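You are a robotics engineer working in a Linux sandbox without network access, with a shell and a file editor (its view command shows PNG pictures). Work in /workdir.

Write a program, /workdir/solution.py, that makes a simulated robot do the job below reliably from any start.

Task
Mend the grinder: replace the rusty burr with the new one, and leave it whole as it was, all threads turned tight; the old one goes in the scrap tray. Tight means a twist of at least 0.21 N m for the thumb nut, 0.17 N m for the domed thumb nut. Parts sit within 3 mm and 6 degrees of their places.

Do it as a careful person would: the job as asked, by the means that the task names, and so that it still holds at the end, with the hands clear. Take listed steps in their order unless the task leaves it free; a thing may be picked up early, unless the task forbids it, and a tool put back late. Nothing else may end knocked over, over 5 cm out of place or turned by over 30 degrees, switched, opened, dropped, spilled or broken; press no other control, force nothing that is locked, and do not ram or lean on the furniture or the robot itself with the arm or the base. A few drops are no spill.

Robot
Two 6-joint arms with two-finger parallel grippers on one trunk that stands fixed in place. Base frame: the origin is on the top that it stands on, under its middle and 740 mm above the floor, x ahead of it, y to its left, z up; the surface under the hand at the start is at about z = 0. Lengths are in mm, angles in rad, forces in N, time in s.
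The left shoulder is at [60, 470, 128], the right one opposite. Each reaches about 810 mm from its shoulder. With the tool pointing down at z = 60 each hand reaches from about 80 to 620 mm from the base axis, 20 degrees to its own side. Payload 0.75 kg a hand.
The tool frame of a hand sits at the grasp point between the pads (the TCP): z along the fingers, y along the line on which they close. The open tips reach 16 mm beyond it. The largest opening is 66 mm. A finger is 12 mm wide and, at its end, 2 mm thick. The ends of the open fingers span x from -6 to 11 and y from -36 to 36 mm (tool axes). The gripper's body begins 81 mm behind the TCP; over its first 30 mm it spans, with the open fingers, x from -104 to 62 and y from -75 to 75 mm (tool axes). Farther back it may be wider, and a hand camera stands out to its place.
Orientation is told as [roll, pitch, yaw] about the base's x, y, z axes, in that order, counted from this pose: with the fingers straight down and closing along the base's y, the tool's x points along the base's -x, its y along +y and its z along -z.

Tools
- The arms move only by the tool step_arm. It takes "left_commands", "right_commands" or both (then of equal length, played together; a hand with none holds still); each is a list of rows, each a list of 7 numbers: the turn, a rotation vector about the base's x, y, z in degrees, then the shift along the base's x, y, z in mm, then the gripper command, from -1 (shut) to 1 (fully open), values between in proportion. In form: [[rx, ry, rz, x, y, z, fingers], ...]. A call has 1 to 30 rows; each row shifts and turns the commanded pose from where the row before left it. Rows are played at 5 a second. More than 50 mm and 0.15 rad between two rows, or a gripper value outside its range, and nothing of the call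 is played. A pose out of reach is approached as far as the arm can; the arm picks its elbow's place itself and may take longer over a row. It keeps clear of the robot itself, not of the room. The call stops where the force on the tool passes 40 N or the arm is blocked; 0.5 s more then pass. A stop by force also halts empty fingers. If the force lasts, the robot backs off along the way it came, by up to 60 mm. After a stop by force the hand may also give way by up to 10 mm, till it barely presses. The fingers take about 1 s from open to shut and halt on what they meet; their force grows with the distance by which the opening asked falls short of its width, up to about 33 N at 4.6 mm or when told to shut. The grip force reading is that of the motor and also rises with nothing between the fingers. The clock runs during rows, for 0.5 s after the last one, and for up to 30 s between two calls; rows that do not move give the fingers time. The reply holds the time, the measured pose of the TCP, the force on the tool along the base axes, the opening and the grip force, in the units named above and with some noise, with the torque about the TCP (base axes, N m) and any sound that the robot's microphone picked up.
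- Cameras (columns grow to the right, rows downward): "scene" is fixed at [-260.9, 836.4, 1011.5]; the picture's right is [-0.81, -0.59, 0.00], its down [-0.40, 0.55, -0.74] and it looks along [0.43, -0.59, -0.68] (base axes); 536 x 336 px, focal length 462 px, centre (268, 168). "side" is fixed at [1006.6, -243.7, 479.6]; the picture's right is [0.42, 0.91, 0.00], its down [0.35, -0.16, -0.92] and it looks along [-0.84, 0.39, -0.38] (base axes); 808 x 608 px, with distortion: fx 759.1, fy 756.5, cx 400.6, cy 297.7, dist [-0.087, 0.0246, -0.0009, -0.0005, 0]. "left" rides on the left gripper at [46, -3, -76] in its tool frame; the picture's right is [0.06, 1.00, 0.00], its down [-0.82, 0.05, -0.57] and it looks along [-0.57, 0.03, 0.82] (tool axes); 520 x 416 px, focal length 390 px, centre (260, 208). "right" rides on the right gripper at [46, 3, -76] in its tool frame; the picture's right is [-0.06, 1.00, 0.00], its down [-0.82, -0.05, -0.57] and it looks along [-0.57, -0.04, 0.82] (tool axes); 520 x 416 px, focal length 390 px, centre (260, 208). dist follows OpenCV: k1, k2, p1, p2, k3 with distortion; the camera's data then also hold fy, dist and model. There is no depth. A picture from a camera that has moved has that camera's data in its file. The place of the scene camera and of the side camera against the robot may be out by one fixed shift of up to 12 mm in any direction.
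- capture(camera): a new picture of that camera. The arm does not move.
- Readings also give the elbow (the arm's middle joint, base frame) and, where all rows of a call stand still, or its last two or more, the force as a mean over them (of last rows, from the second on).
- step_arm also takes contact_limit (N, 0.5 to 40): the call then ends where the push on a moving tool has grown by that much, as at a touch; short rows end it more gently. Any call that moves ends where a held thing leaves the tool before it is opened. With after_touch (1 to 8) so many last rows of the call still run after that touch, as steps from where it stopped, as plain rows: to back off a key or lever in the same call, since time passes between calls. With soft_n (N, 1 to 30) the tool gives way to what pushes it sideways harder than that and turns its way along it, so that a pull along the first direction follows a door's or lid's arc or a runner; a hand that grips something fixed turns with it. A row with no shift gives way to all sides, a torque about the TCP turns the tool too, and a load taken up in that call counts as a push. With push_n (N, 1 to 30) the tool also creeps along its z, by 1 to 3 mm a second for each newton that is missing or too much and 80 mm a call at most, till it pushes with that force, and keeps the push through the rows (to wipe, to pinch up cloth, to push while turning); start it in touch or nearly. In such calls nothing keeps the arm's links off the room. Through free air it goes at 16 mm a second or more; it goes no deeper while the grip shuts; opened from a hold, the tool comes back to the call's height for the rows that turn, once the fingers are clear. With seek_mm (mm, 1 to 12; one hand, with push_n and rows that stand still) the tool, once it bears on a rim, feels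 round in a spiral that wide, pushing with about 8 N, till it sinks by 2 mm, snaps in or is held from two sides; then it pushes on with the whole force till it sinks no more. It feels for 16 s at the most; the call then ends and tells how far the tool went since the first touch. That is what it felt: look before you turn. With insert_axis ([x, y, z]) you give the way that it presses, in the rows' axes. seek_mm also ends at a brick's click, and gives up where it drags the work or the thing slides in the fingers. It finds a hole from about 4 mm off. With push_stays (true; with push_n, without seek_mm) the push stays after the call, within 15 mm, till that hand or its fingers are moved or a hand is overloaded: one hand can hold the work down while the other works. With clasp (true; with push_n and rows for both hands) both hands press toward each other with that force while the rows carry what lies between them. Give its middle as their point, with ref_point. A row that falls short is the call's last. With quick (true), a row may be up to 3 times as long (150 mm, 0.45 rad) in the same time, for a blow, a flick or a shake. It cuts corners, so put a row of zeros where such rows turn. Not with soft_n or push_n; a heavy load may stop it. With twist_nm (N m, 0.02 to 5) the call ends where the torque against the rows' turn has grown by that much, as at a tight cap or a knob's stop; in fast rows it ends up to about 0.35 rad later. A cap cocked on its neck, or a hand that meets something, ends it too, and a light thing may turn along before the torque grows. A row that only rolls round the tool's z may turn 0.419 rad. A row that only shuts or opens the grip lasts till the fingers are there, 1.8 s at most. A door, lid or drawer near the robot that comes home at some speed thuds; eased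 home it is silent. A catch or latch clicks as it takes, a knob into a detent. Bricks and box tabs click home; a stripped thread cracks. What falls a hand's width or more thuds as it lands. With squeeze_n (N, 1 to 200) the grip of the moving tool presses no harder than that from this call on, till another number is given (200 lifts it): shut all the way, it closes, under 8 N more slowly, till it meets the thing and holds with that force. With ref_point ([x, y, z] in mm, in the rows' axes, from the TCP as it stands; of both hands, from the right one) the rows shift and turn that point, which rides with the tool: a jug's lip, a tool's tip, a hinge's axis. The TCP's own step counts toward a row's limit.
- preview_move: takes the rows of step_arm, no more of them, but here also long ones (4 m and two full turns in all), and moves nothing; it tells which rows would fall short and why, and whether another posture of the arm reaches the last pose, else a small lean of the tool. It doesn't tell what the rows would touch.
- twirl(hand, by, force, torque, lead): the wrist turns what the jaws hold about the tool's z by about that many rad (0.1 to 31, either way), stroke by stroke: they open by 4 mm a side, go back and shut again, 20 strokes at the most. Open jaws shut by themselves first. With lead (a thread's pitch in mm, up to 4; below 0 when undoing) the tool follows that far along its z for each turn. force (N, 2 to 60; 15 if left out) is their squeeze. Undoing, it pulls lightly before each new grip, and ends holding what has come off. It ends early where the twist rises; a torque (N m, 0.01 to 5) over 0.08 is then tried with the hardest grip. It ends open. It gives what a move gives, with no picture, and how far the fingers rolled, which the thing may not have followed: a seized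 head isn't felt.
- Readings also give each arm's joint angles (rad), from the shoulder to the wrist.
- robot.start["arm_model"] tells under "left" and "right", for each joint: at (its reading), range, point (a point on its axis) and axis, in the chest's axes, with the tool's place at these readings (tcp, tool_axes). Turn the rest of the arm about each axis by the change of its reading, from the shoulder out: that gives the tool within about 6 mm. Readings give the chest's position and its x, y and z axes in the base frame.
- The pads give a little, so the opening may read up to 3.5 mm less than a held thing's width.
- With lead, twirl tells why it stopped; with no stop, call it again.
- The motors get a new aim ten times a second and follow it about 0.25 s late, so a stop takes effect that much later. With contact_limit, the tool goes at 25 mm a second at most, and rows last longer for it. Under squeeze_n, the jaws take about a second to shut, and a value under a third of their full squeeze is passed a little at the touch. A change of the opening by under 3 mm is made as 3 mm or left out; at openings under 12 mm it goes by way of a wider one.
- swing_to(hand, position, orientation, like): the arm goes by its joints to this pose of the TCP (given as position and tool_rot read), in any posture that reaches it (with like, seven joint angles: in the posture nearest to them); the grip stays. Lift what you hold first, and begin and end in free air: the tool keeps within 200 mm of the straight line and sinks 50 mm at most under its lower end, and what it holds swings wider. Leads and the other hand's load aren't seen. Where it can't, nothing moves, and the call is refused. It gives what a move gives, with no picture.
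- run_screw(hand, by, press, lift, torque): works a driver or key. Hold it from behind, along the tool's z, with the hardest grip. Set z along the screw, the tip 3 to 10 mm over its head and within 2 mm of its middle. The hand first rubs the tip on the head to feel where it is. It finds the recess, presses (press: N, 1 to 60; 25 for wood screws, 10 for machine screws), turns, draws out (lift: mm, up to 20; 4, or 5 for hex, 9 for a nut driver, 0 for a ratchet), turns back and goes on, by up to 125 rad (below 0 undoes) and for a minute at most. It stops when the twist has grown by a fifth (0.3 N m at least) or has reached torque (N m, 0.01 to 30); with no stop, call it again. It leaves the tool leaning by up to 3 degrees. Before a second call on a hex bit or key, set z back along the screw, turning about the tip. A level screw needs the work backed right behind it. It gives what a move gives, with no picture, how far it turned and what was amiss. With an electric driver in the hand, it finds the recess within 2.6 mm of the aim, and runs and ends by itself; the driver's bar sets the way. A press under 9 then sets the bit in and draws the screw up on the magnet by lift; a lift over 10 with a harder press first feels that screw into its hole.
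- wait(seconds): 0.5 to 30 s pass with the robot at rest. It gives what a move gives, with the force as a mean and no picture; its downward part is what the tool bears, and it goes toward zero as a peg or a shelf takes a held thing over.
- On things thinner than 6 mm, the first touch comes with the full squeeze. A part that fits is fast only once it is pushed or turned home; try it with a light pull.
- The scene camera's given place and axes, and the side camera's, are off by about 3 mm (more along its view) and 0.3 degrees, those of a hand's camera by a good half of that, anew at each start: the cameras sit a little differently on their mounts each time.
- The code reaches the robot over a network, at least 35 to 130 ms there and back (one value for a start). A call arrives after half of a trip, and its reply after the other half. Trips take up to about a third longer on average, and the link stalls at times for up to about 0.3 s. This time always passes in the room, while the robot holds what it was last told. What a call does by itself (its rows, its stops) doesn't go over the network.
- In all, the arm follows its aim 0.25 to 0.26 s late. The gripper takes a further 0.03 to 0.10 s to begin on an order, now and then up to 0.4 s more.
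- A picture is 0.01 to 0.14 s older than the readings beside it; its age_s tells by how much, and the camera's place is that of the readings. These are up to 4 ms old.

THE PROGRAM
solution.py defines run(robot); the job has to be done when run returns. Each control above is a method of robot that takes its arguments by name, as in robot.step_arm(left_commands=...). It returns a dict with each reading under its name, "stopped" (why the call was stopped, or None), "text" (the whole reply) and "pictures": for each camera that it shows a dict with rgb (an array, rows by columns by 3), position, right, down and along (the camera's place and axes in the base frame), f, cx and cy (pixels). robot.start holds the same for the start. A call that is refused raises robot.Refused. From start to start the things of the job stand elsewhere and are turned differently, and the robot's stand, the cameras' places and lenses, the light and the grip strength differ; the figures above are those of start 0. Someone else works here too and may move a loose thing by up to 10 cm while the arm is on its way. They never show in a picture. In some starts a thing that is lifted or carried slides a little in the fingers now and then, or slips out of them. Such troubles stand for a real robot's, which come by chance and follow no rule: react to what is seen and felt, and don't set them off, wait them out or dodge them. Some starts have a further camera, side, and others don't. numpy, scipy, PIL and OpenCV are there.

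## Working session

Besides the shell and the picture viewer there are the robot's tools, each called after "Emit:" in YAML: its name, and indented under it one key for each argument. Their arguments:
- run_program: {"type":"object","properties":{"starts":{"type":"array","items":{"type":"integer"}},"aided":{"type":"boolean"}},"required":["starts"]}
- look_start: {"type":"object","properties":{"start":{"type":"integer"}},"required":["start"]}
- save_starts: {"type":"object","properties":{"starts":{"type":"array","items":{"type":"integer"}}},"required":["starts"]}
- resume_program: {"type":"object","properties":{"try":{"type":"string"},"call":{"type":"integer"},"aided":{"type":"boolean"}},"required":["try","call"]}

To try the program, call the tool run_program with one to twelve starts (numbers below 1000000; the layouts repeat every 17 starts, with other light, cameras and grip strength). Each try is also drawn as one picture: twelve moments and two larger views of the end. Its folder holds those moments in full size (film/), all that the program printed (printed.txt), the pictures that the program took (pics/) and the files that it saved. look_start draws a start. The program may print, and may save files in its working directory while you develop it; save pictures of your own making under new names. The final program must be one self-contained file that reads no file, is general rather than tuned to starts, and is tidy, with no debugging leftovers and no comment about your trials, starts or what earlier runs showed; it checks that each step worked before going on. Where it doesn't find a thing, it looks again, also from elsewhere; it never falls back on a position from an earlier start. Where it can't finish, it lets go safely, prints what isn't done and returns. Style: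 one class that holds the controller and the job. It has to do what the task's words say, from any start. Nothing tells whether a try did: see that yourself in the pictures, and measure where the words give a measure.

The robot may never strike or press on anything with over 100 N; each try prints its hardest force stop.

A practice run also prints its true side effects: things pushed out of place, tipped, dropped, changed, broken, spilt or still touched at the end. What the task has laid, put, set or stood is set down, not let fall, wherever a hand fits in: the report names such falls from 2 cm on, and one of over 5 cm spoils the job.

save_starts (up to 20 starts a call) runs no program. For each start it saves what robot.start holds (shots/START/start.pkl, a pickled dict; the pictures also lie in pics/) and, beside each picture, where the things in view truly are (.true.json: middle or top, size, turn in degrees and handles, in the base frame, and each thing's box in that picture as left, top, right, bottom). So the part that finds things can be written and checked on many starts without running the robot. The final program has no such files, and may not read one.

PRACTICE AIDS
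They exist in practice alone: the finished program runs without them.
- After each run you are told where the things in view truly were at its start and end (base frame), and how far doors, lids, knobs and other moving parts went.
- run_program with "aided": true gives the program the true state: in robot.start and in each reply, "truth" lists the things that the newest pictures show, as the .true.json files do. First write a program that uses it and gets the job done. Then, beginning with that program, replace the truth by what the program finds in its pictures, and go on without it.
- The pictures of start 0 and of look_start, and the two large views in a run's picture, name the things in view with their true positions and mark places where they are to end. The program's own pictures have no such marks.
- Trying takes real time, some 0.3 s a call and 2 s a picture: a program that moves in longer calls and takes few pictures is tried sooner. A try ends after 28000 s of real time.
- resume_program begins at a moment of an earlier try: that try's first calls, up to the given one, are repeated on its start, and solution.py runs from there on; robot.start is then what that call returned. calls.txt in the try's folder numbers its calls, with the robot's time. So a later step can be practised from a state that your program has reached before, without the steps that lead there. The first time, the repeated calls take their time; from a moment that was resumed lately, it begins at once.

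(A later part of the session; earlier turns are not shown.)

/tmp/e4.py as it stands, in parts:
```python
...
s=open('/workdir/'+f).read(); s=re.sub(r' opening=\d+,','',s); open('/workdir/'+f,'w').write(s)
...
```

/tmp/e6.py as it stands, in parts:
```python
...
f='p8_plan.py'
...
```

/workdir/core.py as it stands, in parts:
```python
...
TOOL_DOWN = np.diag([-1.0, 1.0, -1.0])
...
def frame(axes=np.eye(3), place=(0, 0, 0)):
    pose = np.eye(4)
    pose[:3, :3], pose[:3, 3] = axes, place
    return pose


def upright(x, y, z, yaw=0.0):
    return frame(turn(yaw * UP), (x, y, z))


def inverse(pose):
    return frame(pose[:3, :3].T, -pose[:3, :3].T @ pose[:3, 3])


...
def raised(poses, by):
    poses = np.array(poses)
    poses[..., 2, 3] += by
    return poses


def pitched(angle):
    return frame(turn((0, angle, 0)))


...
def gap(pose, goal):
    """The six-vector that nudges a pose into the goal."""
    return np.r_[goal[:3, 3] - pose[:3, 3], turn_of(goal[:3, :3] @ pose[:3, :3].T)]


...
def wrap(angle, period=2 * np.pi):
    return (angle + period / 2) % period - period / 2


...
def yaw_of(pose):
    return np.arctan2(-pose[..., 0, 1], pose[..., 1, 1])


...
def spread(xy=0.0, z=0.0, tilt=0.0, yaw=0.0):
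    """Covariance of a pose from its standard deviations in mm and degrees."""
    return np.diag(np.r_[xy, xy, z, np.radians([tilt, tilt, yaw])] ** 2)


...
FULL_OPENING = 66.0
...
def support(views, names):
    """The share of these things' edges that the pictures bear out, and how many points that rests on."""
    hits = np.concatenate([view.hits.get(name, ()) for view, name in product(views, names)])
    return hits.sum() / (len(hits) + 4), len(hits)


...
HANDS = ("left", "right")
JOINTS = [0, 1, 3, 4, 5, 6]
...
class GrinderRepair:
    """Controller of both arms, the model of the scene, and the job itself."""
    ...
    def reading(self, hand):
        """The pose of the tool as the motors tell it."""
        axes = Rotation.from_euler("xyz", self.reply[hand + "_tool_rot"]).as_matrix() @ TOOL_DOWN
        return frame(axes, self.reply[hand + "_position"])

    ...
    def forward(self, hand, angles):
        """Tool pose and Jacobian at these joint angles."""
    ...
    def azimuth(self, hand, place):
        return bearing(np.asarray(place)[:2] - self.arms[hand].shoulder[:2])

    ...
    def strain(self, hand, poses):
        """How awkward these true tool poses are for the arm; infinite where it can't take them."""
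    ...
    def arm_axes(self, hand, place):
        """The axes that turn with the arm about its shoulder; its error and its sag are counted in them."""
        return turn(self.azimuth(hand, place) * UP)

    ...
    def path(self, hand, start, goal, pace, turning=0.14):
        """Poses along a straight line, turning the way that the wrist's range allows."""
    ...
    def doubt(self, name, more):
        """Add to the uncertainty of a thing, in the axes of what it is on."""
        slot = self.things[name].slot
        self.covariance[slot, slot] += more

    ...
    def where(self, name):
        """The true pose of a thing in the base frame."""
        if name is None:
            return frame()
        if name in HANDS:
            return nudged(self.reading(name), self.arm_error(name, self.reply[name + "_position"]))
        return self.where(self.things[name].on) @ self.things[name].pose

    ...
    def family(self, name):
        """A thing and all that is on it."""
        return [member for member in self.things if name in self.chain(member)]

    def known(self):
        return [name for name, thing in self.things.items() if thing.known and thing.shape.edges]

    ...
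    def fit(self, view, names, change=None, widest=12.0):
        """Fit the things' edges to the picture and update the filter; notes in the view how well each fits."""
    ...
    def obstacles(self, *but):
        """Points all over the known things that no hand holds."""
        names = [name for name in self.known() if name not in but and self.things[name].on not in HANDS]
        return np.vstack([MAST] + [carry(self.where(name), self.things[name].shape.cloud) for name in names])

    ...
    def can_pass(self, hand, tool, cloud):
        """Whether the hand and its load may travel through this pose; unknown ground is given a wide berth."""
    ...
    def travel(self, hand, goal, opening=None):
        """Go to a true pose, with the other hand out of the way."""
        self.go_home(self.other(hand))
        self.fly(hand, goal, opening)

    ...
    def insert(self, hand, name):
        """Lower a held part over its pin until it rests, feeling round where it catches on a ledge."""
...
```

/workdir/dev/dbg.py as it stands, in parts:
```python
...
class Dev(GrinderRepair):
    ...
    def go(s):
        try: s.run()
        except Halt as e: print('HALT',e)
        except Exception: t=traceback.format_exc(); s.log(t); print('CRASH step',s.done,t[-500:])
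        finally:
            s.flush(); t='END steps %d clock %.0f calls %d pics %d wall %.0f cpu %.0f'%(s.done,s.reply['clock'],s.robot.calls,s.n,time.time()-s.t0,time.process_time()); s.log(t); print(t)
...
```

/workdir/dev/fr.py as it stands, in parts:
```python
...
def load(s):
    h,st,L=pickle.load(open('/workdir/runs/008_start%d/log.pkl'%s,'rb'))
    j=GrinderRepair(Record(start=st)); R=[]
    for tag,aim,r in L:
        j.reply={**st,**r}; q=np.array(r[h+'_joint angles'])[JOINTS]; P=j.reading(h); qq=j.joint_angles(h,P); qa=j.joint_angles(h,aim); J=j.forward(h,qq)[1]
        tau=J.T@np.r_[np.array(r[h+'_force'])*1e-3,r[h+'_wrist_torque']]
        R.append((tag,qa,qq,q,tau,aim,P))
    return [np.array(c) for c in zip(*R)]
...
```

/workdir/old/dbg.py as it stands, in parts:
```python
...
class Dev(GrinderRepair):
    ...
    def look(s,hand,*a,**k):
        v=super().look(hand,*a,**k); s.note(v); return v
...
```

View /workdir/v/a.png

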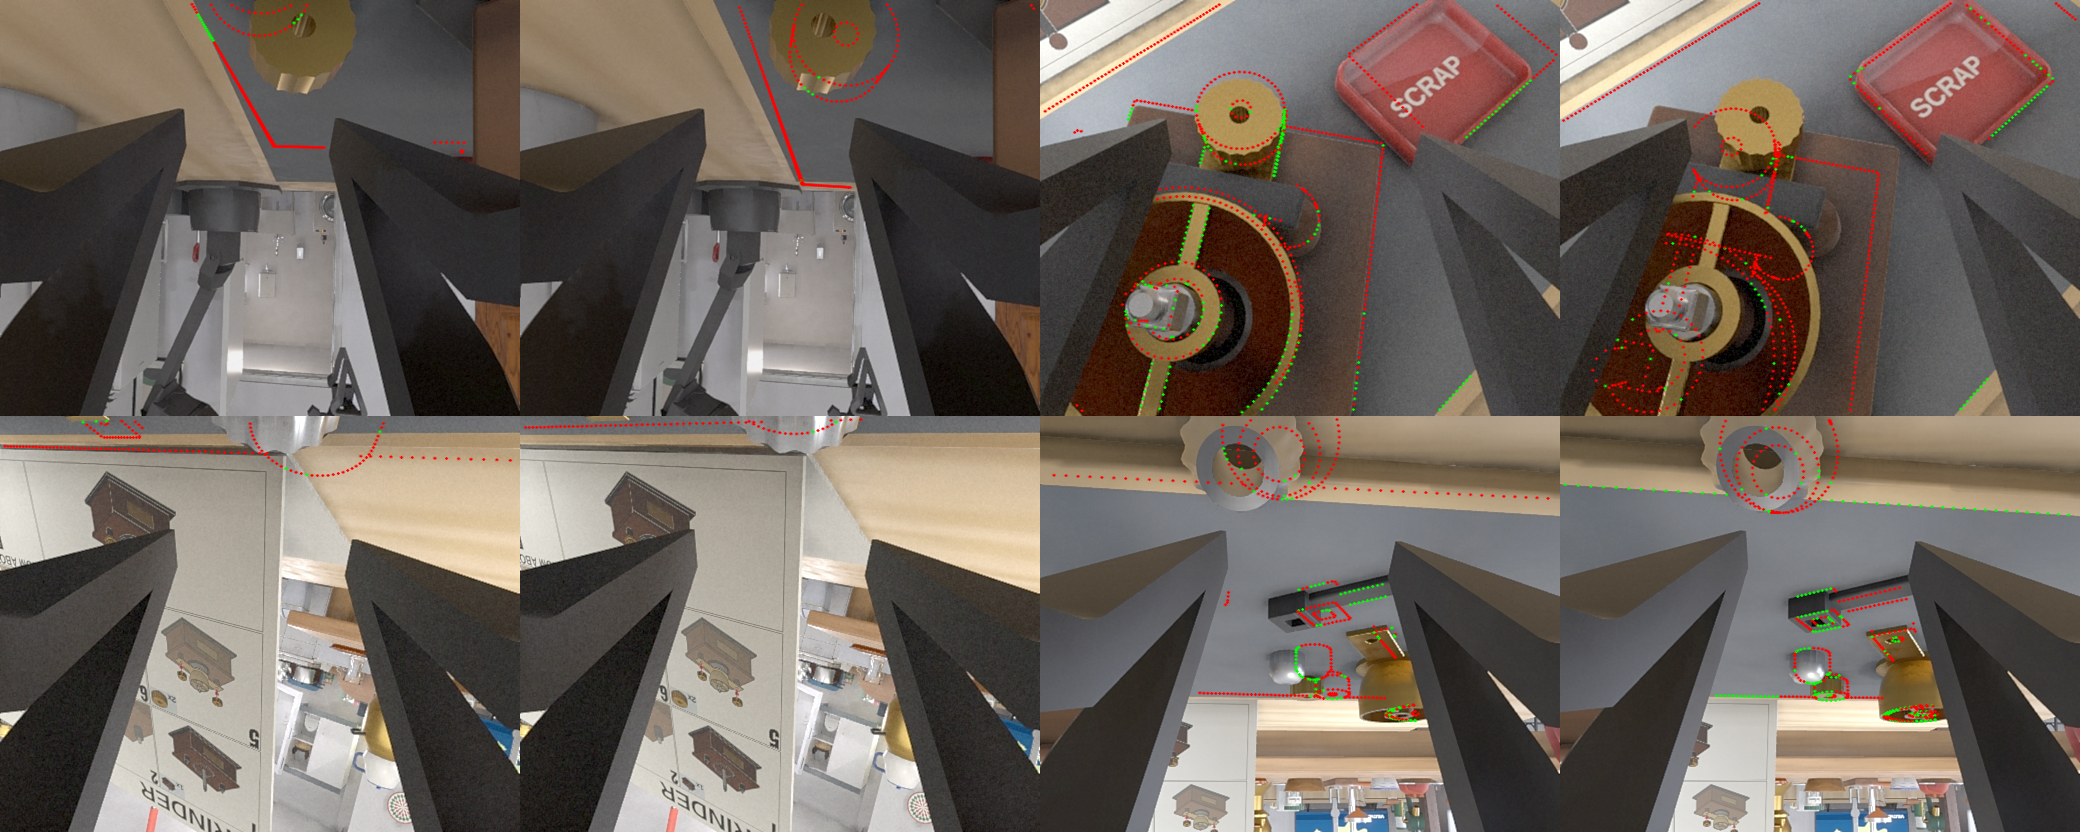

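```bash
cd /workdir && cat > /tmp/t5.py <<'E'
import pickle,numpy as np,collections
np.set_printoptions(precision=2,suppress=True,linewidth=200)
R=pickle.load(open('/tmp/rows.pkl','rb')); G=collections.defaultdict(list)
for r in R: G[r['run'],r['h']].append(r)
U=np.r_[1,1,1,57.3,57.3,57.3]; D=[]
for k,g in G.items():
    for a,b in zip(g[6:],g[7:]):
        dq=np.linalg.solve(a['J'],a['e'])
        pj=((b['J']@dq).reshape(2,3)@b['A']).ravel()-a['ea']; d=b['ea']-a['ea']
        D.append((max(a['lean'],b['lean']),pj*U,d*U))
lean=np.array([d[0] for d in D]); P=np.array([d[1] for d in D]); Y=np.array([d[2] for d in D])
for lo,hi in ((0,8),(8,20),(20,35),(35,70)):
    m=(lean>=lo)&(lean<hi)&(np.abs(P[:,3:]).max(1)>0.3)&(np.abs(P).max(1)<40)
    print(lo,hi,m.sum(),'rms pred',np.sqrt((P[m]**2).mean(0)),'rms obs',np.sqrt((Y[m]**2).mean(0)),'coef',(P[m]*Y[m]).sum(0)/(P[m]**2).sum(0),'corr',(P[m]*Y[m]).sum(0)/np.sqrt((P[m]**2).sum(0)*(Y[m]**2).sum(0)))
E
python /tmp/t5.py; cat p8_plan.py; sed -n 1,200p p1_geom.py | grep -A6 "^def " | grep -E "^def|\"\"\""
```

```text
0 8 1242 rms pred [2.23 3.97 1.91 0.26 0.12 1.31] rms obs [1.52 1.69 1.42 0.3  0.27 1.03] coef [-0.04  0.17 -0.04  0.18  0.24  0.72] corr [-0.06  0.39 -0.06  0.15  0.1   0.92]
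8 20 275 rms pred [2.32 2.28 1.59 0.38 0.34 1.29] rms obs [1.66 1.51 1.42 0.28 0.29 1.  ] coef [0.05 0.13 0.18 0.18 0.36 0.69] corr [0.07 0.19 0.2  0.24 0.42 0.89]
20 35 77 rms pred [3.84 3.03 3.92 0.82 0.47 1.24] rms obs [1.59 2.29 2.11 0.56 0.42 0.79] coef [-0.07  0.35  0.23  0.38  0.33  0.42] corr [-0.18  0.47  0.43  0.56  0.36  0.66]
35 70 44 rms pred [5.26 6.35 3.72 2.06 1.58 1.61] rms obs [1.91 2.26 1.97 0.59 0.61 1.26] coef [ 0.03 -0.05  0.21  0.08  0.19  0.47] corr [ 0.1  -0.15  0.39  0.27  0.5   0.6 ]
    # ------------------------------------------------------------------------ keeping clear

    def obstacles(self, *but):
        """Points all over the known things that no hand holds."""
        names = [name for name in self.known() if name not in but and self.things[name].on not in HANDS]
        return np.vstack([MAST] + [carry(self.where(name), self.things[name].shape.cloud) for name in names])

    def headroom(self, points, beyond=0.0):
        return (points[:, 2] - self.ground(points, beyond)).min()

    def before_leaflet(self, points):
        """How far the points stay in front of the leaflet that leans behind the board."""
        foot = self.where("board")[0, 3] + BOARD_HALF[1] + 20 if self.things["board"].known else 490
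        return (foot + 0.4 * points[:, 2] - points[:, 0]).min()

    def has_room(self, tool, cloud, least, most, margin, above=0.5, beyond=0.0):
        """Whether the hand, at openings from least to most, keeps a margin from the points and stays above the ground."""
        tips = [(x, side * (most / 2 + 2), FINGER_TIP) for x, side in product((-1.9, 8.2), (-1, 1))]
        corners = carry(tool, np.vstack([tips, PALM_POINTS]))
        return (self.headroom(corners, beyond) > above and self.before_leaflet(corners) > margin
                and distance_to_hand(carry(inverse(tool), cloud), least, most).min() > margin)

    def can_pass(self, hand, tool, cloud):
        """Whether the hand and its load may travel through this pose; unknown ground is given a wide berth."""
        name = self.held(hand)
        if name:
            pose, shape = tool @ self.things[name].pose, self.things[name].shape
            points, others = carry(pose, shape.cloud), carry(inverse(pose), cloud)
            if min(self.headroom(points), self.before_leaflet(points), distance_to(shape.solids, others).min()) < 24:
                return False
        beyond = 110 if abs(tool[1, 3]) > 300 else BOARD_TOP
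        return (self.has_room(tool, cloud, 0, self.width(hand) if name else FULL_OPENING, 16, 20, beyond)
                and (self.things["body"].known or tool[2, 3] > 225))

    def fly(self, hand, goal, opening=None):
        """Go to a true pose: up as far as the things on the way ask, across, and down."""
        start, cloud, floor = self.where(hand), self.obstacles(), 0
        way = np.array([start] + self.path(hand, start, goal, 25, 0.125))
        for pose in way:
            height = max(floor, pose[2, 3])
            while height < 400 and not self.can_pass(hand, self.within_reach(hand, raised(pose, height - pose[2, 3])), cloud):
                floor = height = height + 8
        way = [self.within_reach(hand, pose) for pose in raised(way, np.maximum(floor - way[:, 2, 3], 0))]
        # The tool trails its aim, so the aim waits at each corner.
        rise, descent = (2 * (floor > pose[2, 3]) for pose in (start, goal))
        self.move(hand, *way[:1] * rise, *way, *way[-1:] * descent, goal, pace=30, opening=opening)

    def go_home(self, hand):
        if not self.arms[hand].idle:
            self.fly(hand, frame(TOOL_DOWN, self.arms[hand].shoulder * (1, 0.92, 0) + (220, 0, 290)))
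            self.arms[hand].idle = True

    def travel(self, hand, goal, opening=None):
        """Go to a true pose, with the other hand out of the way."""
        self.go_home(self.other(hand))
        self.fly(hand, goal, opening)

    # ------------------------------------------------------------------------ choosing grips and places

    def rise(self, name):
        """How far a part has to go straight up to be free."""
        return self.pin_height(name) + 5 - self.above_seat(name) if self.on_pin(name) else 20

    def grips(self, name):
        """Tool poses, in a part's own frame, at which the pads close squarely on it."""
        part, pose = PARTS[name], self.where(name)
        spins = np.arange(4) * np.pi / 2 if name == "crank" else np.arange(24) * np.pi / 12 + bearing(pose[2])
        spins = np.array([upright(0, 0, 0, spin) for spin in spins if abs(pose[2, :3] @ heading(spin + np.pi / 2)) < 0.26])
        hold = PINCH @ frame(place=(3 * bool(part.tight), 0, 0))
        leans = np.array([raised(pitched(-lean), part.shape.pad + 4.6 * abs(np.sin(lean)) * np.cos(lean)) @ hold
                          for lean in np.radians(np.arange(-180, 180, 5))])
        return (spins.reshape(-1, 1, 4, 4) @ leans).reshape(-1, 4, 4)

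    def pinches(self, name):
        """Tool poses, in a part's own frame, that close on it any way round; they do for moving it to a better place."""
        pose = self.where(name)
        yaws, leans = np.arange(24) * np.pi / 12 + bearing(pose[:, 2]), np.radians(np.arange(-50, 51, 10))
        return inverse(pose) @ np.array([upright(*point + up * UP, yaw) @ pitched(lean) @ PINCH for point, up, yaw, lean
                                         in product(carry(pose, PARTS[name].shape.holds), (0, 3), yaws, leans)])

    def corridor(self, hand, tools, rise):
        """The strain of taking these tool poses and going straight up from them."""
        return np.maximum(self.strain(hand, tools), self.strain(hand, raised(tools, rise)))

    def can_grip(self, name, pose, grip, rise, cloud, margin, above=0.5):
        """Whether the hand has room to open round a part at this pose, and to go up from it."""
        shape = PARTS[name].shape
        width, opening = span(shape, grip)
        return (distance_to_hand(carry(inverse(grip), shape.cloud), opening, opening).min() > 0.5
                and all(self.has_room(raised(pose @ grip, up), cloud, width, opening, margin, above) for up in (0, rise / 3, rise)))

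    def its_seat(self, name):
        """A target: poses for the part with a price for each, and what else a placing there has to meet."""
        part = PARTS[name]
        places = [self.seat(name) @ upright(0, 0, 0, yaw) for yaw in np.arange(part.ahead, 6.2, part.shape.period or np.pi / 12)]
        lean = self.lean_at(self.nearer_hand(self.seat(name)[:3, 3]), name) + 0.1 if part.tight else 0.46
        return Record(places=np.array(places), price=np.zeros(len(places)), rise=self.pin_height(name) + (2 if part.tight else 5),
                      tilt=0, lean=lean, margin=0.5, spacing=None, halfway=False, on="body")

    def the_tray(self):
        places = [self.where("tray") @ upright(0, 0, TRAY_FLOOR, yaw) for yaw in np.arange(24) * np.pi / 12]
        return Record(places=np.array(places), price=np.zeros(24), rise=30, tilt=0, lean=0.6, margin=2, spacing=None,
                      halfway=False, on="tray")

    def aside(self, name, tilt=0, toward=None, attitude=frame()):
        """Free places on the board: near the grinder, or handy for the arm that is to go on toward a place."""
        spots = carry(self.where("board"), list(product(range(-350, 351, 20), range(-110, 111, 20), [0])))
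        taken = cKDTree(np.vstack([self.obstacles(name), *self.keep_off])[:, :2])
        from_grinder = apart(spots, self.where("body")[:3, 3])
        free = (taken.query(spots[:, :2])[0] > PARTS[name].shape.width / 2 + 30) & (from_grinder > 135)
        spots, price = spots[free], from_grinder[free] / 80
        if toward is not None:
            price += (np.maximum(apart(spots, self.arms[self.nearer_hand(toward)].shoulder) - 530, 0) / 20) ** 2
        turned = np.array([upright(0, 0, 0, yaw) for yaw in np.arange(12) * np.pi / 6]) @ attitude
        places = np.array([upright(*spot) for spot in spots])[:, None] @ turned
        return Record(places=places.reshape(-1, 4, 4), price=np.repeat(price, 12), rise=30, tilt=tilt, lean=np.pi,
                      margin=10, spacing=26, halfway=toward is not None, on=None)

    def next_tools(self, name, poses):
        """The tool poses that would take a part up again from poses of one tilt: from above, or so as to stand it up."""
        shape = PARTS[name].shape
        if tilt_of(poses[0]) < 1:
            tools = poses.copy()
            tools[:, :3, :3] = TOOL_DOWN
            return raised(tools, shape.pad + PAD)
        return poses @ inverse(poses[0]) @ upright(*carry(poses[0], shape.holds[-1]), bearing(-poses[0, :3, 2])) @ pitched(-0.87) @ PINCH

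    def placement(self, hand, name, grip, target, cloud, limit=np.inf):
        """The easiest pose at the target for a part in this grip, with its cost, if one costs less than the limit."""
        shape, poses = PARTS[name].shape, target.places
        if np.pi - tilt_of(grip) > target.lean + 0.1 * self.leeway(hand):
            return None
        if target.tilt:
            spin = yaw_of(grip)
            lying = resting(shape, pitched(np.copysign(target.tilt, grip[:3, 2] @ heading(spin))) @ upright(0, 0, 0, -spin))
            if carry(lying, shape.cloud)[:, 2].max() > shape.width + 25:
                return None
            poses = poses @ lying
        if abs((poses[0] @ grip)[2, 2]) < 0.45 or abs((poses[0] @ grip)[2, 1]) > 0.55:
            return None
        costs = self.corridor(hand, poses @ grip, target.rise) + target.price
        if target.halfway:
            next_tools = self.next_tools(name, poses)
            costs += np.min([*(self.corridor(either, next_tools, 20) for either in HANDS), np.full(len(poses), 100)], 0)
        for i in np.argsort(costs)[:300]:
            if costs[i] >= limit:
                break
            if target.spacing and (self.inside_board(carry(poses[i], shape.cloud)).min() < 16 or distance_to(
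                    shape.solids, carry(inverse(poses[i]), np.vstack([cloud, *self.keep_off]))).min() < target.spacing):
                continue
            if target.halfway and not self.has_room(next_tools[i], cloud, 0, FULL_OPENING, 8, -np.inf):
                continue
            if self.can_grip(name, poses[i], grip, target.rise, cloud, target.margin - 2 * self.leeway(hand), -3):
                return Record(pose=poses[i], cost=costs[i])
        return None

    def plan(self, name, target, rough=False):
        """The hand and the grip that bring a part from where it lies to a target most easily, if any do."""
        pose, rise, cloud = self.where(name), self.rise(name), self.obstacles(name)
        grips = self.pinches(name) if rough else self.grips(name)
        # The camera sees best how a long part is turned where the fingers close along its x; slanting faces slip.
        price = 4 * np.abs(grips[:, 1, 1]) * bool(PARTS[name].shape.period) + 4 * np.abs(np.sin(2 * np.arcsin(0.999 * grips[:, 2, 1])))
        options = [(cost, hand, grip) for hand in HANDS for cost, grip in zip(self.corridor(hand, pose @ grips, rise) + price, grips)]
        best, plan, placings = np.inf, None, 0
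        for cost, hand, grip in sorted(options, key=lambda option: option[0]):
            if cost + target.price.min() >= best or placings > (8 if target.spacing else 200):
                break
            if self.can_grip(name, pose, grip, rise, cloud, -1.5 if rough else 0.5):
                cost += 0 if self.on_pin(name) or self.can_grip(name, pose, grip, rise, cloud, 5) else 3
                found = self.placement(hand, name, grip, target, cloud, best - cost)
                if found:
                    best, plan = cost + found.cost, (hand, grip)
                placings += plan is not None
        return plan

    def as_it_lies(self, name):
        """What describes the free places for a part that keeps its present tilt."""
        return partial(self.aside, name, 0, self.seat(name)[:3, 3], resting(PARTS[name].shape, self.where(name)))

    def detour(self, name, toward):
        """A half-way target for a part that can't go to its place at once, and the plan for that.

        It is let go as nearly upright as can be; failing that, it is laid where it is easier to get at.
        """
        tilts = [tilt for tilt in np.radians([0, 15, 30, 95, 110]) if tilt < max(tilt_of(self.where(name)) - 0.7, 0.1)]
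        stages = [partial(self.aside, name, tilt, toward) for tilt in tilts]
        for stage, rough in [*product(stages, (False, True) if name == "crank" else [False]), *product([self.as_it_lies(name)], (False, True))]:
            plan = self.plan(name, stage(), rough)
            if plan:
                return stage, plan
        raise Setback(f"the fingers can't get at the {name}")

def turn(vector):
def turn_of(matrix):
def frame(axes=np.eye(3), place=(0, 0, 0)):
def upright(x, y, z, yaw=0.0):
def inverse(pose):
def carry(pose, points):
def raised(poses, by):
def pitched(angle):
def swung(pose, vector, about):
    """The pose turned by a rotation vector about a point."""
def nudged(pose, step):
    """The pose moved by a six-vector: a shift, and a turn about its own origin."""
def gap(pose, goal):
    """The six-vector that nudges a pose into the goal."""
def unit(vectors):
def wrap(angle, period=2 * np.pi):
def bearing(vector):
def heading(angle):
def yaw_of(pose):
def tilt_of(pose):
def apart(a, b):
    """Level distance between places."""
def spread(xy=0.0, z=0.0, tilt=0.0, yaw=0.0):
    """Covariance of a pose from its standard deviations in mm and degrees."""
```

```bash
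cd /workdir && cat > solution.py <<'E'
import sys; sys.path.insert(0,'/workdir/dev')
from dbg import *
class Cal(Dev):
    def steps(s): return [("find the things",s.survey),("calibrate",s.cal)]
    def cal(s):
        out=[]; spot=s.where('body')[:3,3]+(0,0,25)
        for hand in HANDS:
            for twist in (0,1.5,-1.5,2.6):
                for sign in (1,-1):
                    for lean in (0,14,28,42,54,30,12):
                        back=frame(TOOL_DOWN,(46-0.45*230,0,0.89*230-76))
                        pose=upright(*spot,s.azimuth(hand,spot)+twist)@pitched(np.radians(sign*lean))@back
                        for up in (0,20,40,60):
                            p=raised(pose,up)
                            if s.strain(hand,p)<np.inf and s.can_pass(hand,p,s.obstacles()): break
                        else: continue
                        s.travel(hand,p,FULL_OPENING); s.doubt(hand,spread(4,4,1.3,1.3))
                        v=s.look(hand); s.doubt(hand,spread(2,2,.5,.5)); s.fit(v,s.known()); sl=s.things[hand].slot
                        out.append(dict(n=v.n,hand=hand,twist=twist,lean=sign*lean,q=np.array(s.reply[hand+'_joint angles']),read=s.reading(hand),true=s.where(hand),body=s.where('body'),sup=support([v],s.family('body')),cov=s.covariance[sl,sl].copy(),truth=s.robot.truth))
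                        pickle.dump(out,open('cal.pkl','wb'))
def run(robot):
    Dev.limit=900; Cal(robot).go()
E
python - <<'E'
import sys; sys.path.insert(0,'/workdir'); import solution
E
```

```text
(no output)
```

Emit:
run_program:
  starts: [23,26,28,4]
  aided: true

```text
start 23: the program ran to its end; ended at 372 s after 150 calls; force stops 0; side effects: none; picture: runs/021_start23/film.png
truly, at the start (base frame, mm): spice grinder body middle [347.0, 145.0, 92.0], turned -139.0 degrees; new burr middle [180.0, 318.0, 25.0], turned -104.0 degrees; grinding ring middle [347.0, 145.0, 100.0], turned -139.0 degrees; grinder hopper middle [347.0, 145.0, 130.0], turned -139.0 degrees; grinder crank middle [324.0, 171.0, 172.0], turned -139.0 degrees; thumb nut middle [395.0, 187.0, 122.0], turned -139.0 degrees; thumb nut middle [298.0, 103.0, 122.0], turned -139.0 degrees; domed thumb nut middle [347.0, 145.0, 176.0], turned -139.0 degrees; sumac scrap top [316.0, -154.0, 16.0], turned -91.0 degrees; grey work board middle [321.0, 95.0, 10.0], turned -91.0 degrees; red t-shirt middle [360.0, 608.0, 38.0], its own corners (two of the hem, then the upper outer ends) [[361.0, 534.0, 1.0], [347.0, 607.0, 1.0], [454.0, 661.0, 1.0], [276.0, 558.0, 1.0]], the middle of its top edge [370.0, 687.0, 7.0], 19% lying open; leaflet middle [605.0, 95.0, 133.0], turned -90.0 degrees; scrap tray middle [316.0, -154.0, 22.0], turned -91.0 degrees
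truly, at the end (base frame, mm): spice grinder body middle [347.0, 145.0, 92.0], turned -139.0 degrees; new burr middle [180.0, 318.0, 25.0], turned -104.0 degrees; grinding ring middle [347.0, 145.0, 100.0], turned -139.0 degrees; grinder hopper middle [347.0, 145.0, 130.0], turned -139.0 degrees; grinder crank middle [324.0, 171.0, 172.0], turned -139.0 degrees; thumb nut middle [395.0, 187.0, 122.0], turned -139.0 degrees; thumb nut middle [298.0, 103.0, 122.0], turned -139.0 degrees; domed thumb nut middle [347.0, 145.0, 176.0], turned -139.0 degrees; rusty burr middle [347.0, 145.0, 103.0], turned -139.0 degrees; sumac scrap top [316.0, -154.0, 16.0], turned -91.0 degrees; red t-shirt middle [360.0, 608.0, 38.0], its own corners (two of the hem, then the upper outer ends) [[361.0, 534.0, 1.0], [347.0, 607.0, 1.0], [454.0, 661.0, 1.0], [276.0, 558.0, 1.0]], the middle of its top edge [370.0, 687.0, 7.0], 19% lying open; scrap tray middle [316.0, -154.0, 22.0], turned -91.0 degrees
The grinder is mended.
END steps 4 clock 372 calls 150 pics 69 wall 431 cpu 82

start 26: the program ran to its end; ended at 311 s after 109 calls; force stops 0; side effects: none; picture: runs/021_start26/film.png
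truly, at the start (base frame, mm): spice grinder body middle [298.0, 31.0, 92.0], turned -51.0 degrees; new burr middle [196.0, 327.0, 25.0], turned 6.0 degrees; grinding ring middle [298.0, 31.0, 100.0], turned -51.0 degrees; grinder hopper middle [298.0, 31.0, 130.0], turned -51.0 degrees; grinder crank middle [271.0, 9.0, 172.0], turned -51.0 degrees; thumb nut middle [258.0, 80.0, 122.0], turned -51.0 degrees; thumb nut middle [339.0, -19.0, 122.0], turned -51.0 degrees; domed thumb nut middle [298.0, 31.0, 176.0], turned -50.0 degrees; rusty burr middle [298.0, 31.0, 103.0], turned -51.0 degrees; sumac scrap top [335.0, -170.0, 16.0], turned -90.0 degrees; scrap tray middle [335.0, -170.0, 22.0], turned -90.0 degrees; grey work board middle [335.0, 80.0, 10.0], turned -90.0 degrees; leaflet middle [607.0, 105.0, 133.0], turned -90.0 degrees
truly, at the end (base frame, mm): spice grinder body middle [298.0, 31.0, 92.0], turned -51.0 degrees; new burr middle [196.0, 327.0, 25.0], turned 6.0 degrees; grinding ring middle [298.0, 31.0, 100.0], turned -51.0 degrees; grinder hopper middle [298.0, 31.0, 130.0], turned -51.0 degrees; grinder crank middle [271.0, 9.0, 172.0], turned -51.0 degrees; thumb nut middle [258.0, 80.0, 122.0], turned -51.0 degrees; thumb nut middle [339.0, -19.0, 122.0], turned -51.0 degrees; domed thumb nut middle [298.0, 31.0, 176.0], turned -50.0 degrees; rusty burr middle [298.0, 31.0, 103.0], turned -51.0 degrees; sumac scrap top [335.0, -170.0, 16.0], turned -90.0 degrees; red t-shirt middle [361.0, 608.0, 38.0], its own corners (two of the hem, then the upper outer ends) [[361.0, 534.0, 1.0], [347.0, 607.0, 1.0], [454.0, 661.0, 1.0], [276.0, 558.0, 1.0]], the middle of its top edge [370.0, 687.0, 7.0], 19% lying open; scrap tray middle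 [335.0, -170.0, 22.0], turned -90.0 degrees
The grinder is mended.
END steps 4 clock 311 calls 109 pics 48 wall 348 cpu 51

start 28: the program ran to its end; ended at 377 s after 137 calls; force stops 0; side effects: none; picture: runs/021_start28/film.png
truly, at the start (base frame, mm): spice grinder body middle [263.0, 46.0, 92.0], turned -94.0 degrees; new burr middle [182.0, 284.0, 25.0], turned -96.0 degrees; grinding ring middle [263.0, 46.0, 100.0], turned -94.0 degrees; grinder hopper middle [263.0, 46.0, 130.0], turned -94.0 degrees; grinder crank middle [228.0, 48.0, 172.0], turned -94.0 degrees; thumb nut middle [267.0, 110.0, 122.0], turned -94.0 degrees; thumb nut middle [259.0, -18.0, 122.0], turned -94.0 degrees; domed thumb nut middle [263.0, 46.0, 176.0], turned -93.0 degrees; rusty burr middle [263.0, 46.0, 103.0], turned -94.0 degrees; sumac scrap top [335.0, -170.0, 16.0], turned -90.0 degrees; scrap tray middle [335.0, -170.0, 22.0], turned -90.0 degrees; grey work board middle [335.0, 80.0, 10.0], turned -90.0 degrees; leaflet middle [605.0, 95.0, 133.0], turned -90.0 degrees
truly, at the end (base frame, mm): spice grinder body middle [263.0, 46.0, 92.0], turned -94.0 degrees; new burr middle [182.0, 284.0, 25.0], turned -96.0 degrees; grinding ring middle [263.0, 46.0, 100.0], turned -94.0 degrees; grinder hopper middle [263.0, 46.0, 130.0], turned -94.0 degrees; grinder crank middle [228.0, 48.0, 172.0], turned -94.0 degrees; thumb nut middle [267.0, 110.0, 122.0], turned -94.0 degrees; thumb nut middle [259.0, -18.0, 122.0], turned -94.0 degrees; domed thumb nut middle [263.0, 46.0, 176.0], turned -93.0 degrees; rusty burr middle [263.0, 46.0, 103.0], turned -94.0 degrees; sumac scrap top [335.0, -170.0, 16.0], turned -90.0 degrees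; red t-shirt middle [360.0, 608.0, 38.0], its own corners (two of the hem, then the upper outer ends) [[361.0, 534.0, 1.0], [347.0, 607.0, 1.0], [454.0, 661.0, 1.0], [276.0, 558.0, 1.0]], the middle of its top edge [370.0, 687.0, 7.0], 19% lying open; scrap tray middle [335.0, -170.0, 22.0], turned -90.0 degrees
The grinder is mended.
END steps 4 clock 377 calls 137 pics 62 wall 419 cpu 68

start 4: the program ran to its end; ended at 252 s after 89 calls; force stops 0; side effects: none; picture: runs/021_start4/film.png
truly, at the start (base frame, mm): spice grinder body middle [366.0, 54.0, 92.0], turned -76.0 degrees; new burr middle [250.0, 315.0, 25.0], turned 59.0 degrees; grinding ring middle [366.0, 54.0, 100.0], turned -76.0 degrees; grinder hopper middle [366.0, 54.0, 130.0], turned -76.0 degrees; grinder crank middle [331.0, 45.0, 172.0], turned -76.0 degrees; thumb nut middle [350.0, 116.0, 122.0], turned -76.0 degrees; thumb nut middle [381.0, -9.0, 122.0], turned -76.0 degrees; domed thumb nut middle [366.0, 54.0, 176.0], turned -76.0 degrees; rusty burr middle [366.0, 54.0, 103.0], turned -76.0 degrees; sumac scrap top [319.0, -177.0, 16.0], turned -91.0 degrees; scrap tray middle [319.0, -177.0, 22.0], turned -91.0 degrees; grey work board middle [322.0, 73.0, 10.0], turned -91.0 degrees; leaflet middle [605.0, 95.0, 133.0], turned -90.0 degrees
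truly, at the end (base frame, mm): spice grinder body middle [366.0, 54.0, 92.0], turned -76.0 degrees; new burr middle [250.0, 315.0, 25.0], turned 59.0 degrees; grinding ring middle [366.0, 54.0, 100.0], turned -76.0 degrees; grinder hopper middle [366.0, 54.0, 130.0], turned -76.0 degrees; grinder crank middle [331.0, 45.0, 172.0], turned -76.0 degrees; thumb nut middle [350.0, 116.0, 122.0], turned -76.0 degrees; thumb nut middle [381.0, -9.0, 122.0], turned -76.0 degrees; domed thumb nut middle [366.0, 54.0, 176.0], turned -76.0 degrees; rusty burr middle [366.0, 54.0, 103.0], turned -76.0 degrees; sumac scrap top [319.0, -177.0, 16.0], turned -91.0 degrees; red t-shirt middle [361.0, 608.0, 38.0], its own corners (two of the hem, then the upper outer ends) [[361.0, 534.0, 1.0], [347.0, 607.0, 1.0], [454.0, 661.0, 1.0], [276.0, 558.0, 1.0]], the middle of its top edge [370.0, 687.0, 7.0], 19% lying open; scrap tray middle [319.0, -177.0, 22.0], turned -91.0 degrees
The grinder is mended.
END steps 4 clock 252 calls 89 pics 39 wall 283 cpu 41
```

```bash
cd /workdir && cp core.py solution.py; cat > /tmp/t6.py <<'E'
import sys; sys.path.insert(0,'/workdir/dev')
from off import *
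U=np.r_[1,1,1,57.3,57.3,57.3]; W=np.r_[1,1,1,150,150,150]
for d in sorted(glob.glob('/workdir/runs/021_start*')):
    C=pickle.load(open(d+'/cal.pkl','rb')); st=pickle.load(open(d+'/s/start.pkl','rb')); j=GrinderRepair(Record(start=st))
    for h in HANDS:
        S=[c for c in C if c['hand']==h and c['sup'][0]>0.75]
        print(os.path.basename(d),h,len(S),'of',sum(c['hand']==h for c in C),'leans',sorted({abs(c['lean']) for c in S}))
        if len(S)<8: continue
        for c in S:
            t=[t for t in c['truth'] if t['name']=='spice grinder body'][0]
            tb=upright(*t['centre'][:2],90,yaw_of(c['body'])+wrap(np.radians(t['yaw'])-yaw_of(c['body']),np.pi))
            c['e']=gap(c['read'],tb@inverse(c['body'])@c['true']); c['J']=j.forward(h,c['q'][JOINTS])[1]; A=j.arm_axes(h,c['read'][:3,3]); c['A']=np.kron(np.eye(2),A); c['T']=np.kron(np.eye(2),c['read'][:3,:3])
        def fit(tag,f,reg=0.0):
            M=np.vstack([f(c)*W[:,None] for c in S]); y=np.concatenate([c['e']*W for c in S]); n=np.linalg.norm(M,axis=0)+1e-9
            p=np.linalg.solve((M/n).T@(M/n)+1e-4*np.eye(M.shape[1]),(M/n).T@y)/n; r=np.array([(f(c)@p-c['e'])*U for c in S])
            print('   %-12s rms'%tag,np.sqrt((r**2).mean(0)),'max',np.abs(r).max(0).round(1)); return p
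        fit('const',lambda c:c['A']); p=fit('joint',lambda c:c['J']); print('      dq',p*57.3)
        p=fit('joint+tool',lambda c:np.c_[c['J'],c['T'][:,:5]]); print('      dq',p[:6]*57.3,'tool',p[6:]*U[:5])
        p=fit('joint+toolt',lambda c:np.c_[c['J'],c['T'][:,:3]]); print('      dq',p[:6]*57.3,'tool',p[6:])
        p=fit('joint+base',lambda c:np.c_[c['J'],np.eye(6)[:,:3]]); print('      dq',p[:6]*57.3,'base',p[6:])
        p=fit('joint+const',lambda c:np.c_[c['J'],c['A'][:,:3]]); print('      dq',p[:6]*57.3,'const',p[6:])
E
python /tmp/t6.py
```

```text
021_start23 left 42 of 42 leans [0, 12, 14, 28, 30, 42, 54]
   const        rms [1.79 2.87 4.53 0.6  0.58 0.99] max [ 5.1  6.5 10.3  2.5  1.6  2.2]
   joint        rms [1.28 1.97 1.58 0.2  0.34 0.2 ] max [3.3 5.6 4.2 0.6 0.7 0.5]
      dq [ 2.04 -0.83  0.89 -3.14 -2.63 -1.13]
   joint+tool   rms [1.03 1.68 1.65 0.17 0.37 0.19] max [2.6 4.4 4.6 0.4 0.8 0.5]
      dq [ 2.05 -0.79  1.03 -3.15 -2.73 -1.14] tool [ 0.28 -0.76 -1.27  0.15 -0.13]
   joint+toolt  rms [1.04 1.69 1.66 0.22 0.37 0.21] max [2.6 4.4 4.6 0.6 0.8 0.6]
      dq [ 2.05 -0.8   1.05 -3.15 -2.76 -1.14] tool [ 0.28 -0.76 -1.25]
   joint+base   rms [0.43 0.47 0.52 0.24 0.14 0.09] max [1.1 1.3 1.4 0.8 0.3 0.4]
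      dq [ 1.17  0.17 -0.23 -3.22 -2.6  -1.89] base [-9.08 -0.59  1.22]
   joint+const  rms [0.47 1.47 0.54 0.23 0.14 0.08] max [1.3 3.7 1.4 0.8 0.3 0.4]
      dq [ 1.21  0.21 -0.32 -3.24 -2.55 -1.85] const [-5.83 -6.76  1.07]
021_start23 right 2 of 3 leans [28, 42]
021_start26 left 19 of 19 leans [0, 12, 14, 28, 30, 42, 54]
   const        rms [2.38 1.43 3.32 0.99 0.79 1.08] max [7.  3.3 8.3 2.  1.8 2.6]
   joint        rms [0.86 1.51 1.38 0.26 0.36 0.27] max [1.9 3.4 4.1 0.6 0.7 0.6]
      dq [ 0.71  0.46 -0.88 -2.94  1.47  2.52]
   joint+tool   rms [0.76 0.98 1.28 0.16 0.25 0.24] max [1.7 2.7 4.  0.3 0.5 0.5]
      dq [ 0.76  0.7  -0.89 -2.92  1.39  2.52] tool [ 0.04  1.14 -2.26  0.23  0.04]
   joint+toolt  rms [0.77 0.98 1.28 0.26 0.27 0.24] max [1.8 2.7 4.  0.5 0.6 0.6]
      dq [ 0.76  0.7  -0.89 -2.92  1.39  2.51] tool [ 0.04  1.14 -2.28]
   joint+base   rms [0.51 0.38 1.03 0.19 0.21 0.17] max [1.1 0.8 3.  0.5 0.4 0.5]
      dq [ 1.54  0.05 -0.07 -3.05  1.14  3.17] base [7.25 1.4  1.6 ]
   joint+const  rms [0.59 0.71 1.05 0.19 0.21 0.18] max [1.4 1.6 2.8 0.5 0.4 0.5]
      dq [ 1.56 -0.09  0.13 -3.05  1.07  3.17] const [3.14 7.04 1.61]
021_start26 right 5 of 8 leans [12, 14, 28, 30, 42]
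021_start28 left 31 of 32 leans [0, 12, 14, 28, 30, 42, 54]
   const        rms [1.6  0.86 2.27 0.56 0.34 0.53] max [4.2 2.9 4.9 1.2 1.  1.3]
   joint        rms [0.61 0.74 0.52 0.22 0.22 0.17] max [1.6 2.1 1.4 0.5 0.4 0.4]
      dq [-1.14 -0.23  0.12  2.46  0.35 -1.59]
   joint+tool   rms [0.35 0.46 0.55 0.13 0.16 0.13] max [1.  1.2 1.4 0.3 0.3 0.4]
      dq [-1.12 -0.13  0.22  2.48  0.24 -1.6 ] tool [ 0.34  0.28 -1.51 -0.23 -0.09]
   joint+toolt  rms [0.36 0.47 0.55 0.22 0.21 0.17] max [1.  1.2 1.4 0.6 0.4 0.3]
      dq [-1.11 -0.13  0.21  2.46  0.24 -1.59] tool [ 0.35  0.28 -1.49]
   joint+base   rms [0.39 0.36 0.33 0.19 0.15 0.16] max [1.1 1.  0.9 0.4 0.3 0.3]
      dq [-0.56  0.07  0.24  2.44 -0.08 -1.11] base [3.19 3.65 3.02]
   joint+const  rms [0.66 0.44 0.35 0.19 0.15 0.16] max [1.9 1.3 0.9 0.4 0.3 0.3]
      dq [-0.62  0.01  0.28  2.45 -0.04 -1.16] const [-1.37  4.07  2.68]
021_start28 right 8 of 8 leans [12, 14, 28, 30, 42]
   const        rms [1.73 1.29 1.98 0.36 0.12 0.37] max [3.  2.4 3.1 0.8 0.2 0.9]
   joint        rms [1.2  0.6  1.79 0.43 0.34 0.46] max [1.8 1.4 3.3 0.7 0.7 1. ]
      dq [ 1.81  0.1   0.1  -2.41 -1.88  0.47]
   joint+tool   rms [0.43 0.75 1.38 0.4  0.32 0.4 ] max [1.  1.5 2.6 0.6 0.6 0.8]
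      dq [ 1.7   0.76  0.13 -2.48 -2.47  0.47] tool [ 0.22  2.14 -5.68  0.09 -0.06]
   joint+toolt  rms [0.44 0.77 1.38 0.4  0.31 0.41] max [1.  1.6 2.6 0.6 0.6 0.9]
      dq [ 1.7   0.73  0.18 -2.49 -2.53  0.47] tool [ 0.2   2.16 -5.66]
   joint+base   rms [0.33 0.45 0.84 0.37 0.16 0.17] max [0.7 1.  1.8 0.8 0.3 0.3]
      dq [-0.22  1.06  0.01 -1.85 -2.92 -1.47] base [-16.08   0.9    6.43]
   joint+const  rms [0.35 0.32 0.83 0.37 0.16 0.17] max [0.7 0.5 1.8 0.8 0.3 0.3]
      dq [-0.21  1.09  0.06 -1.87 -3.   -1.45] const [-5.31 15.21  6.89]
021_start4 left 10 of 11 leans [0, 12, 14, 28, 30, 42, 54]
   const        rms [4.1  1.98 4.33 0.38 0.68 1.2 ] max [9.3 4.1 8.6 0.8 1.2 1.9]
   joint        rms [0.65 0.73 1.23 0.12 0.16 0.09] max [1.1 1.1 2.  0.2 0.3 0.2]
      dq [ 1.57  0.77 -0.92 -5.1   0.74  1.88]
   joint+tool   rms [0.45 0.49 1.12 0.12 0.16 0.1 ] max [0.9 1.2 1.9 0.3 0.3 0.2]
      dq [ 1.68  1.1  -1.01 -5.21  0.58  1.96] tool [ 0.88  0.25 -2.42  0.08  0.08]
   joint+toolt  rms [0.47 0.5  1.14 0.12 0.17 0.09] max [1.  1.2 1.9 0.3 0.4 0.2]
      dq [ 1.66  1.1  -1.01 -5.15  0.59  1.92] tool [ 0.85  0.28 -2.43]
   joint+base   rms [0.38 0.25 0.57 0.11 0.11 0.14] max [0.6 0.7 1.2 0.3 0.2 0.2]
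      dq [ 1.34 -0.04  0.43 -4.99  0.4   1.52] base [ 2.08 -4.68  1.92]
   joint+const  rms [0.36 0.26 0.56 0.11 0.11 0.13] max [0.6 0.7 1.2 0.3 0.2 0.2]
      dq [ 1.34 -0.1   0.45 -5.01  0.44  1.54] const [ 5.26 -1.2   1.67]
021_start4 right 5 of 7 leans [12, 14, 28, 30, 42]
```

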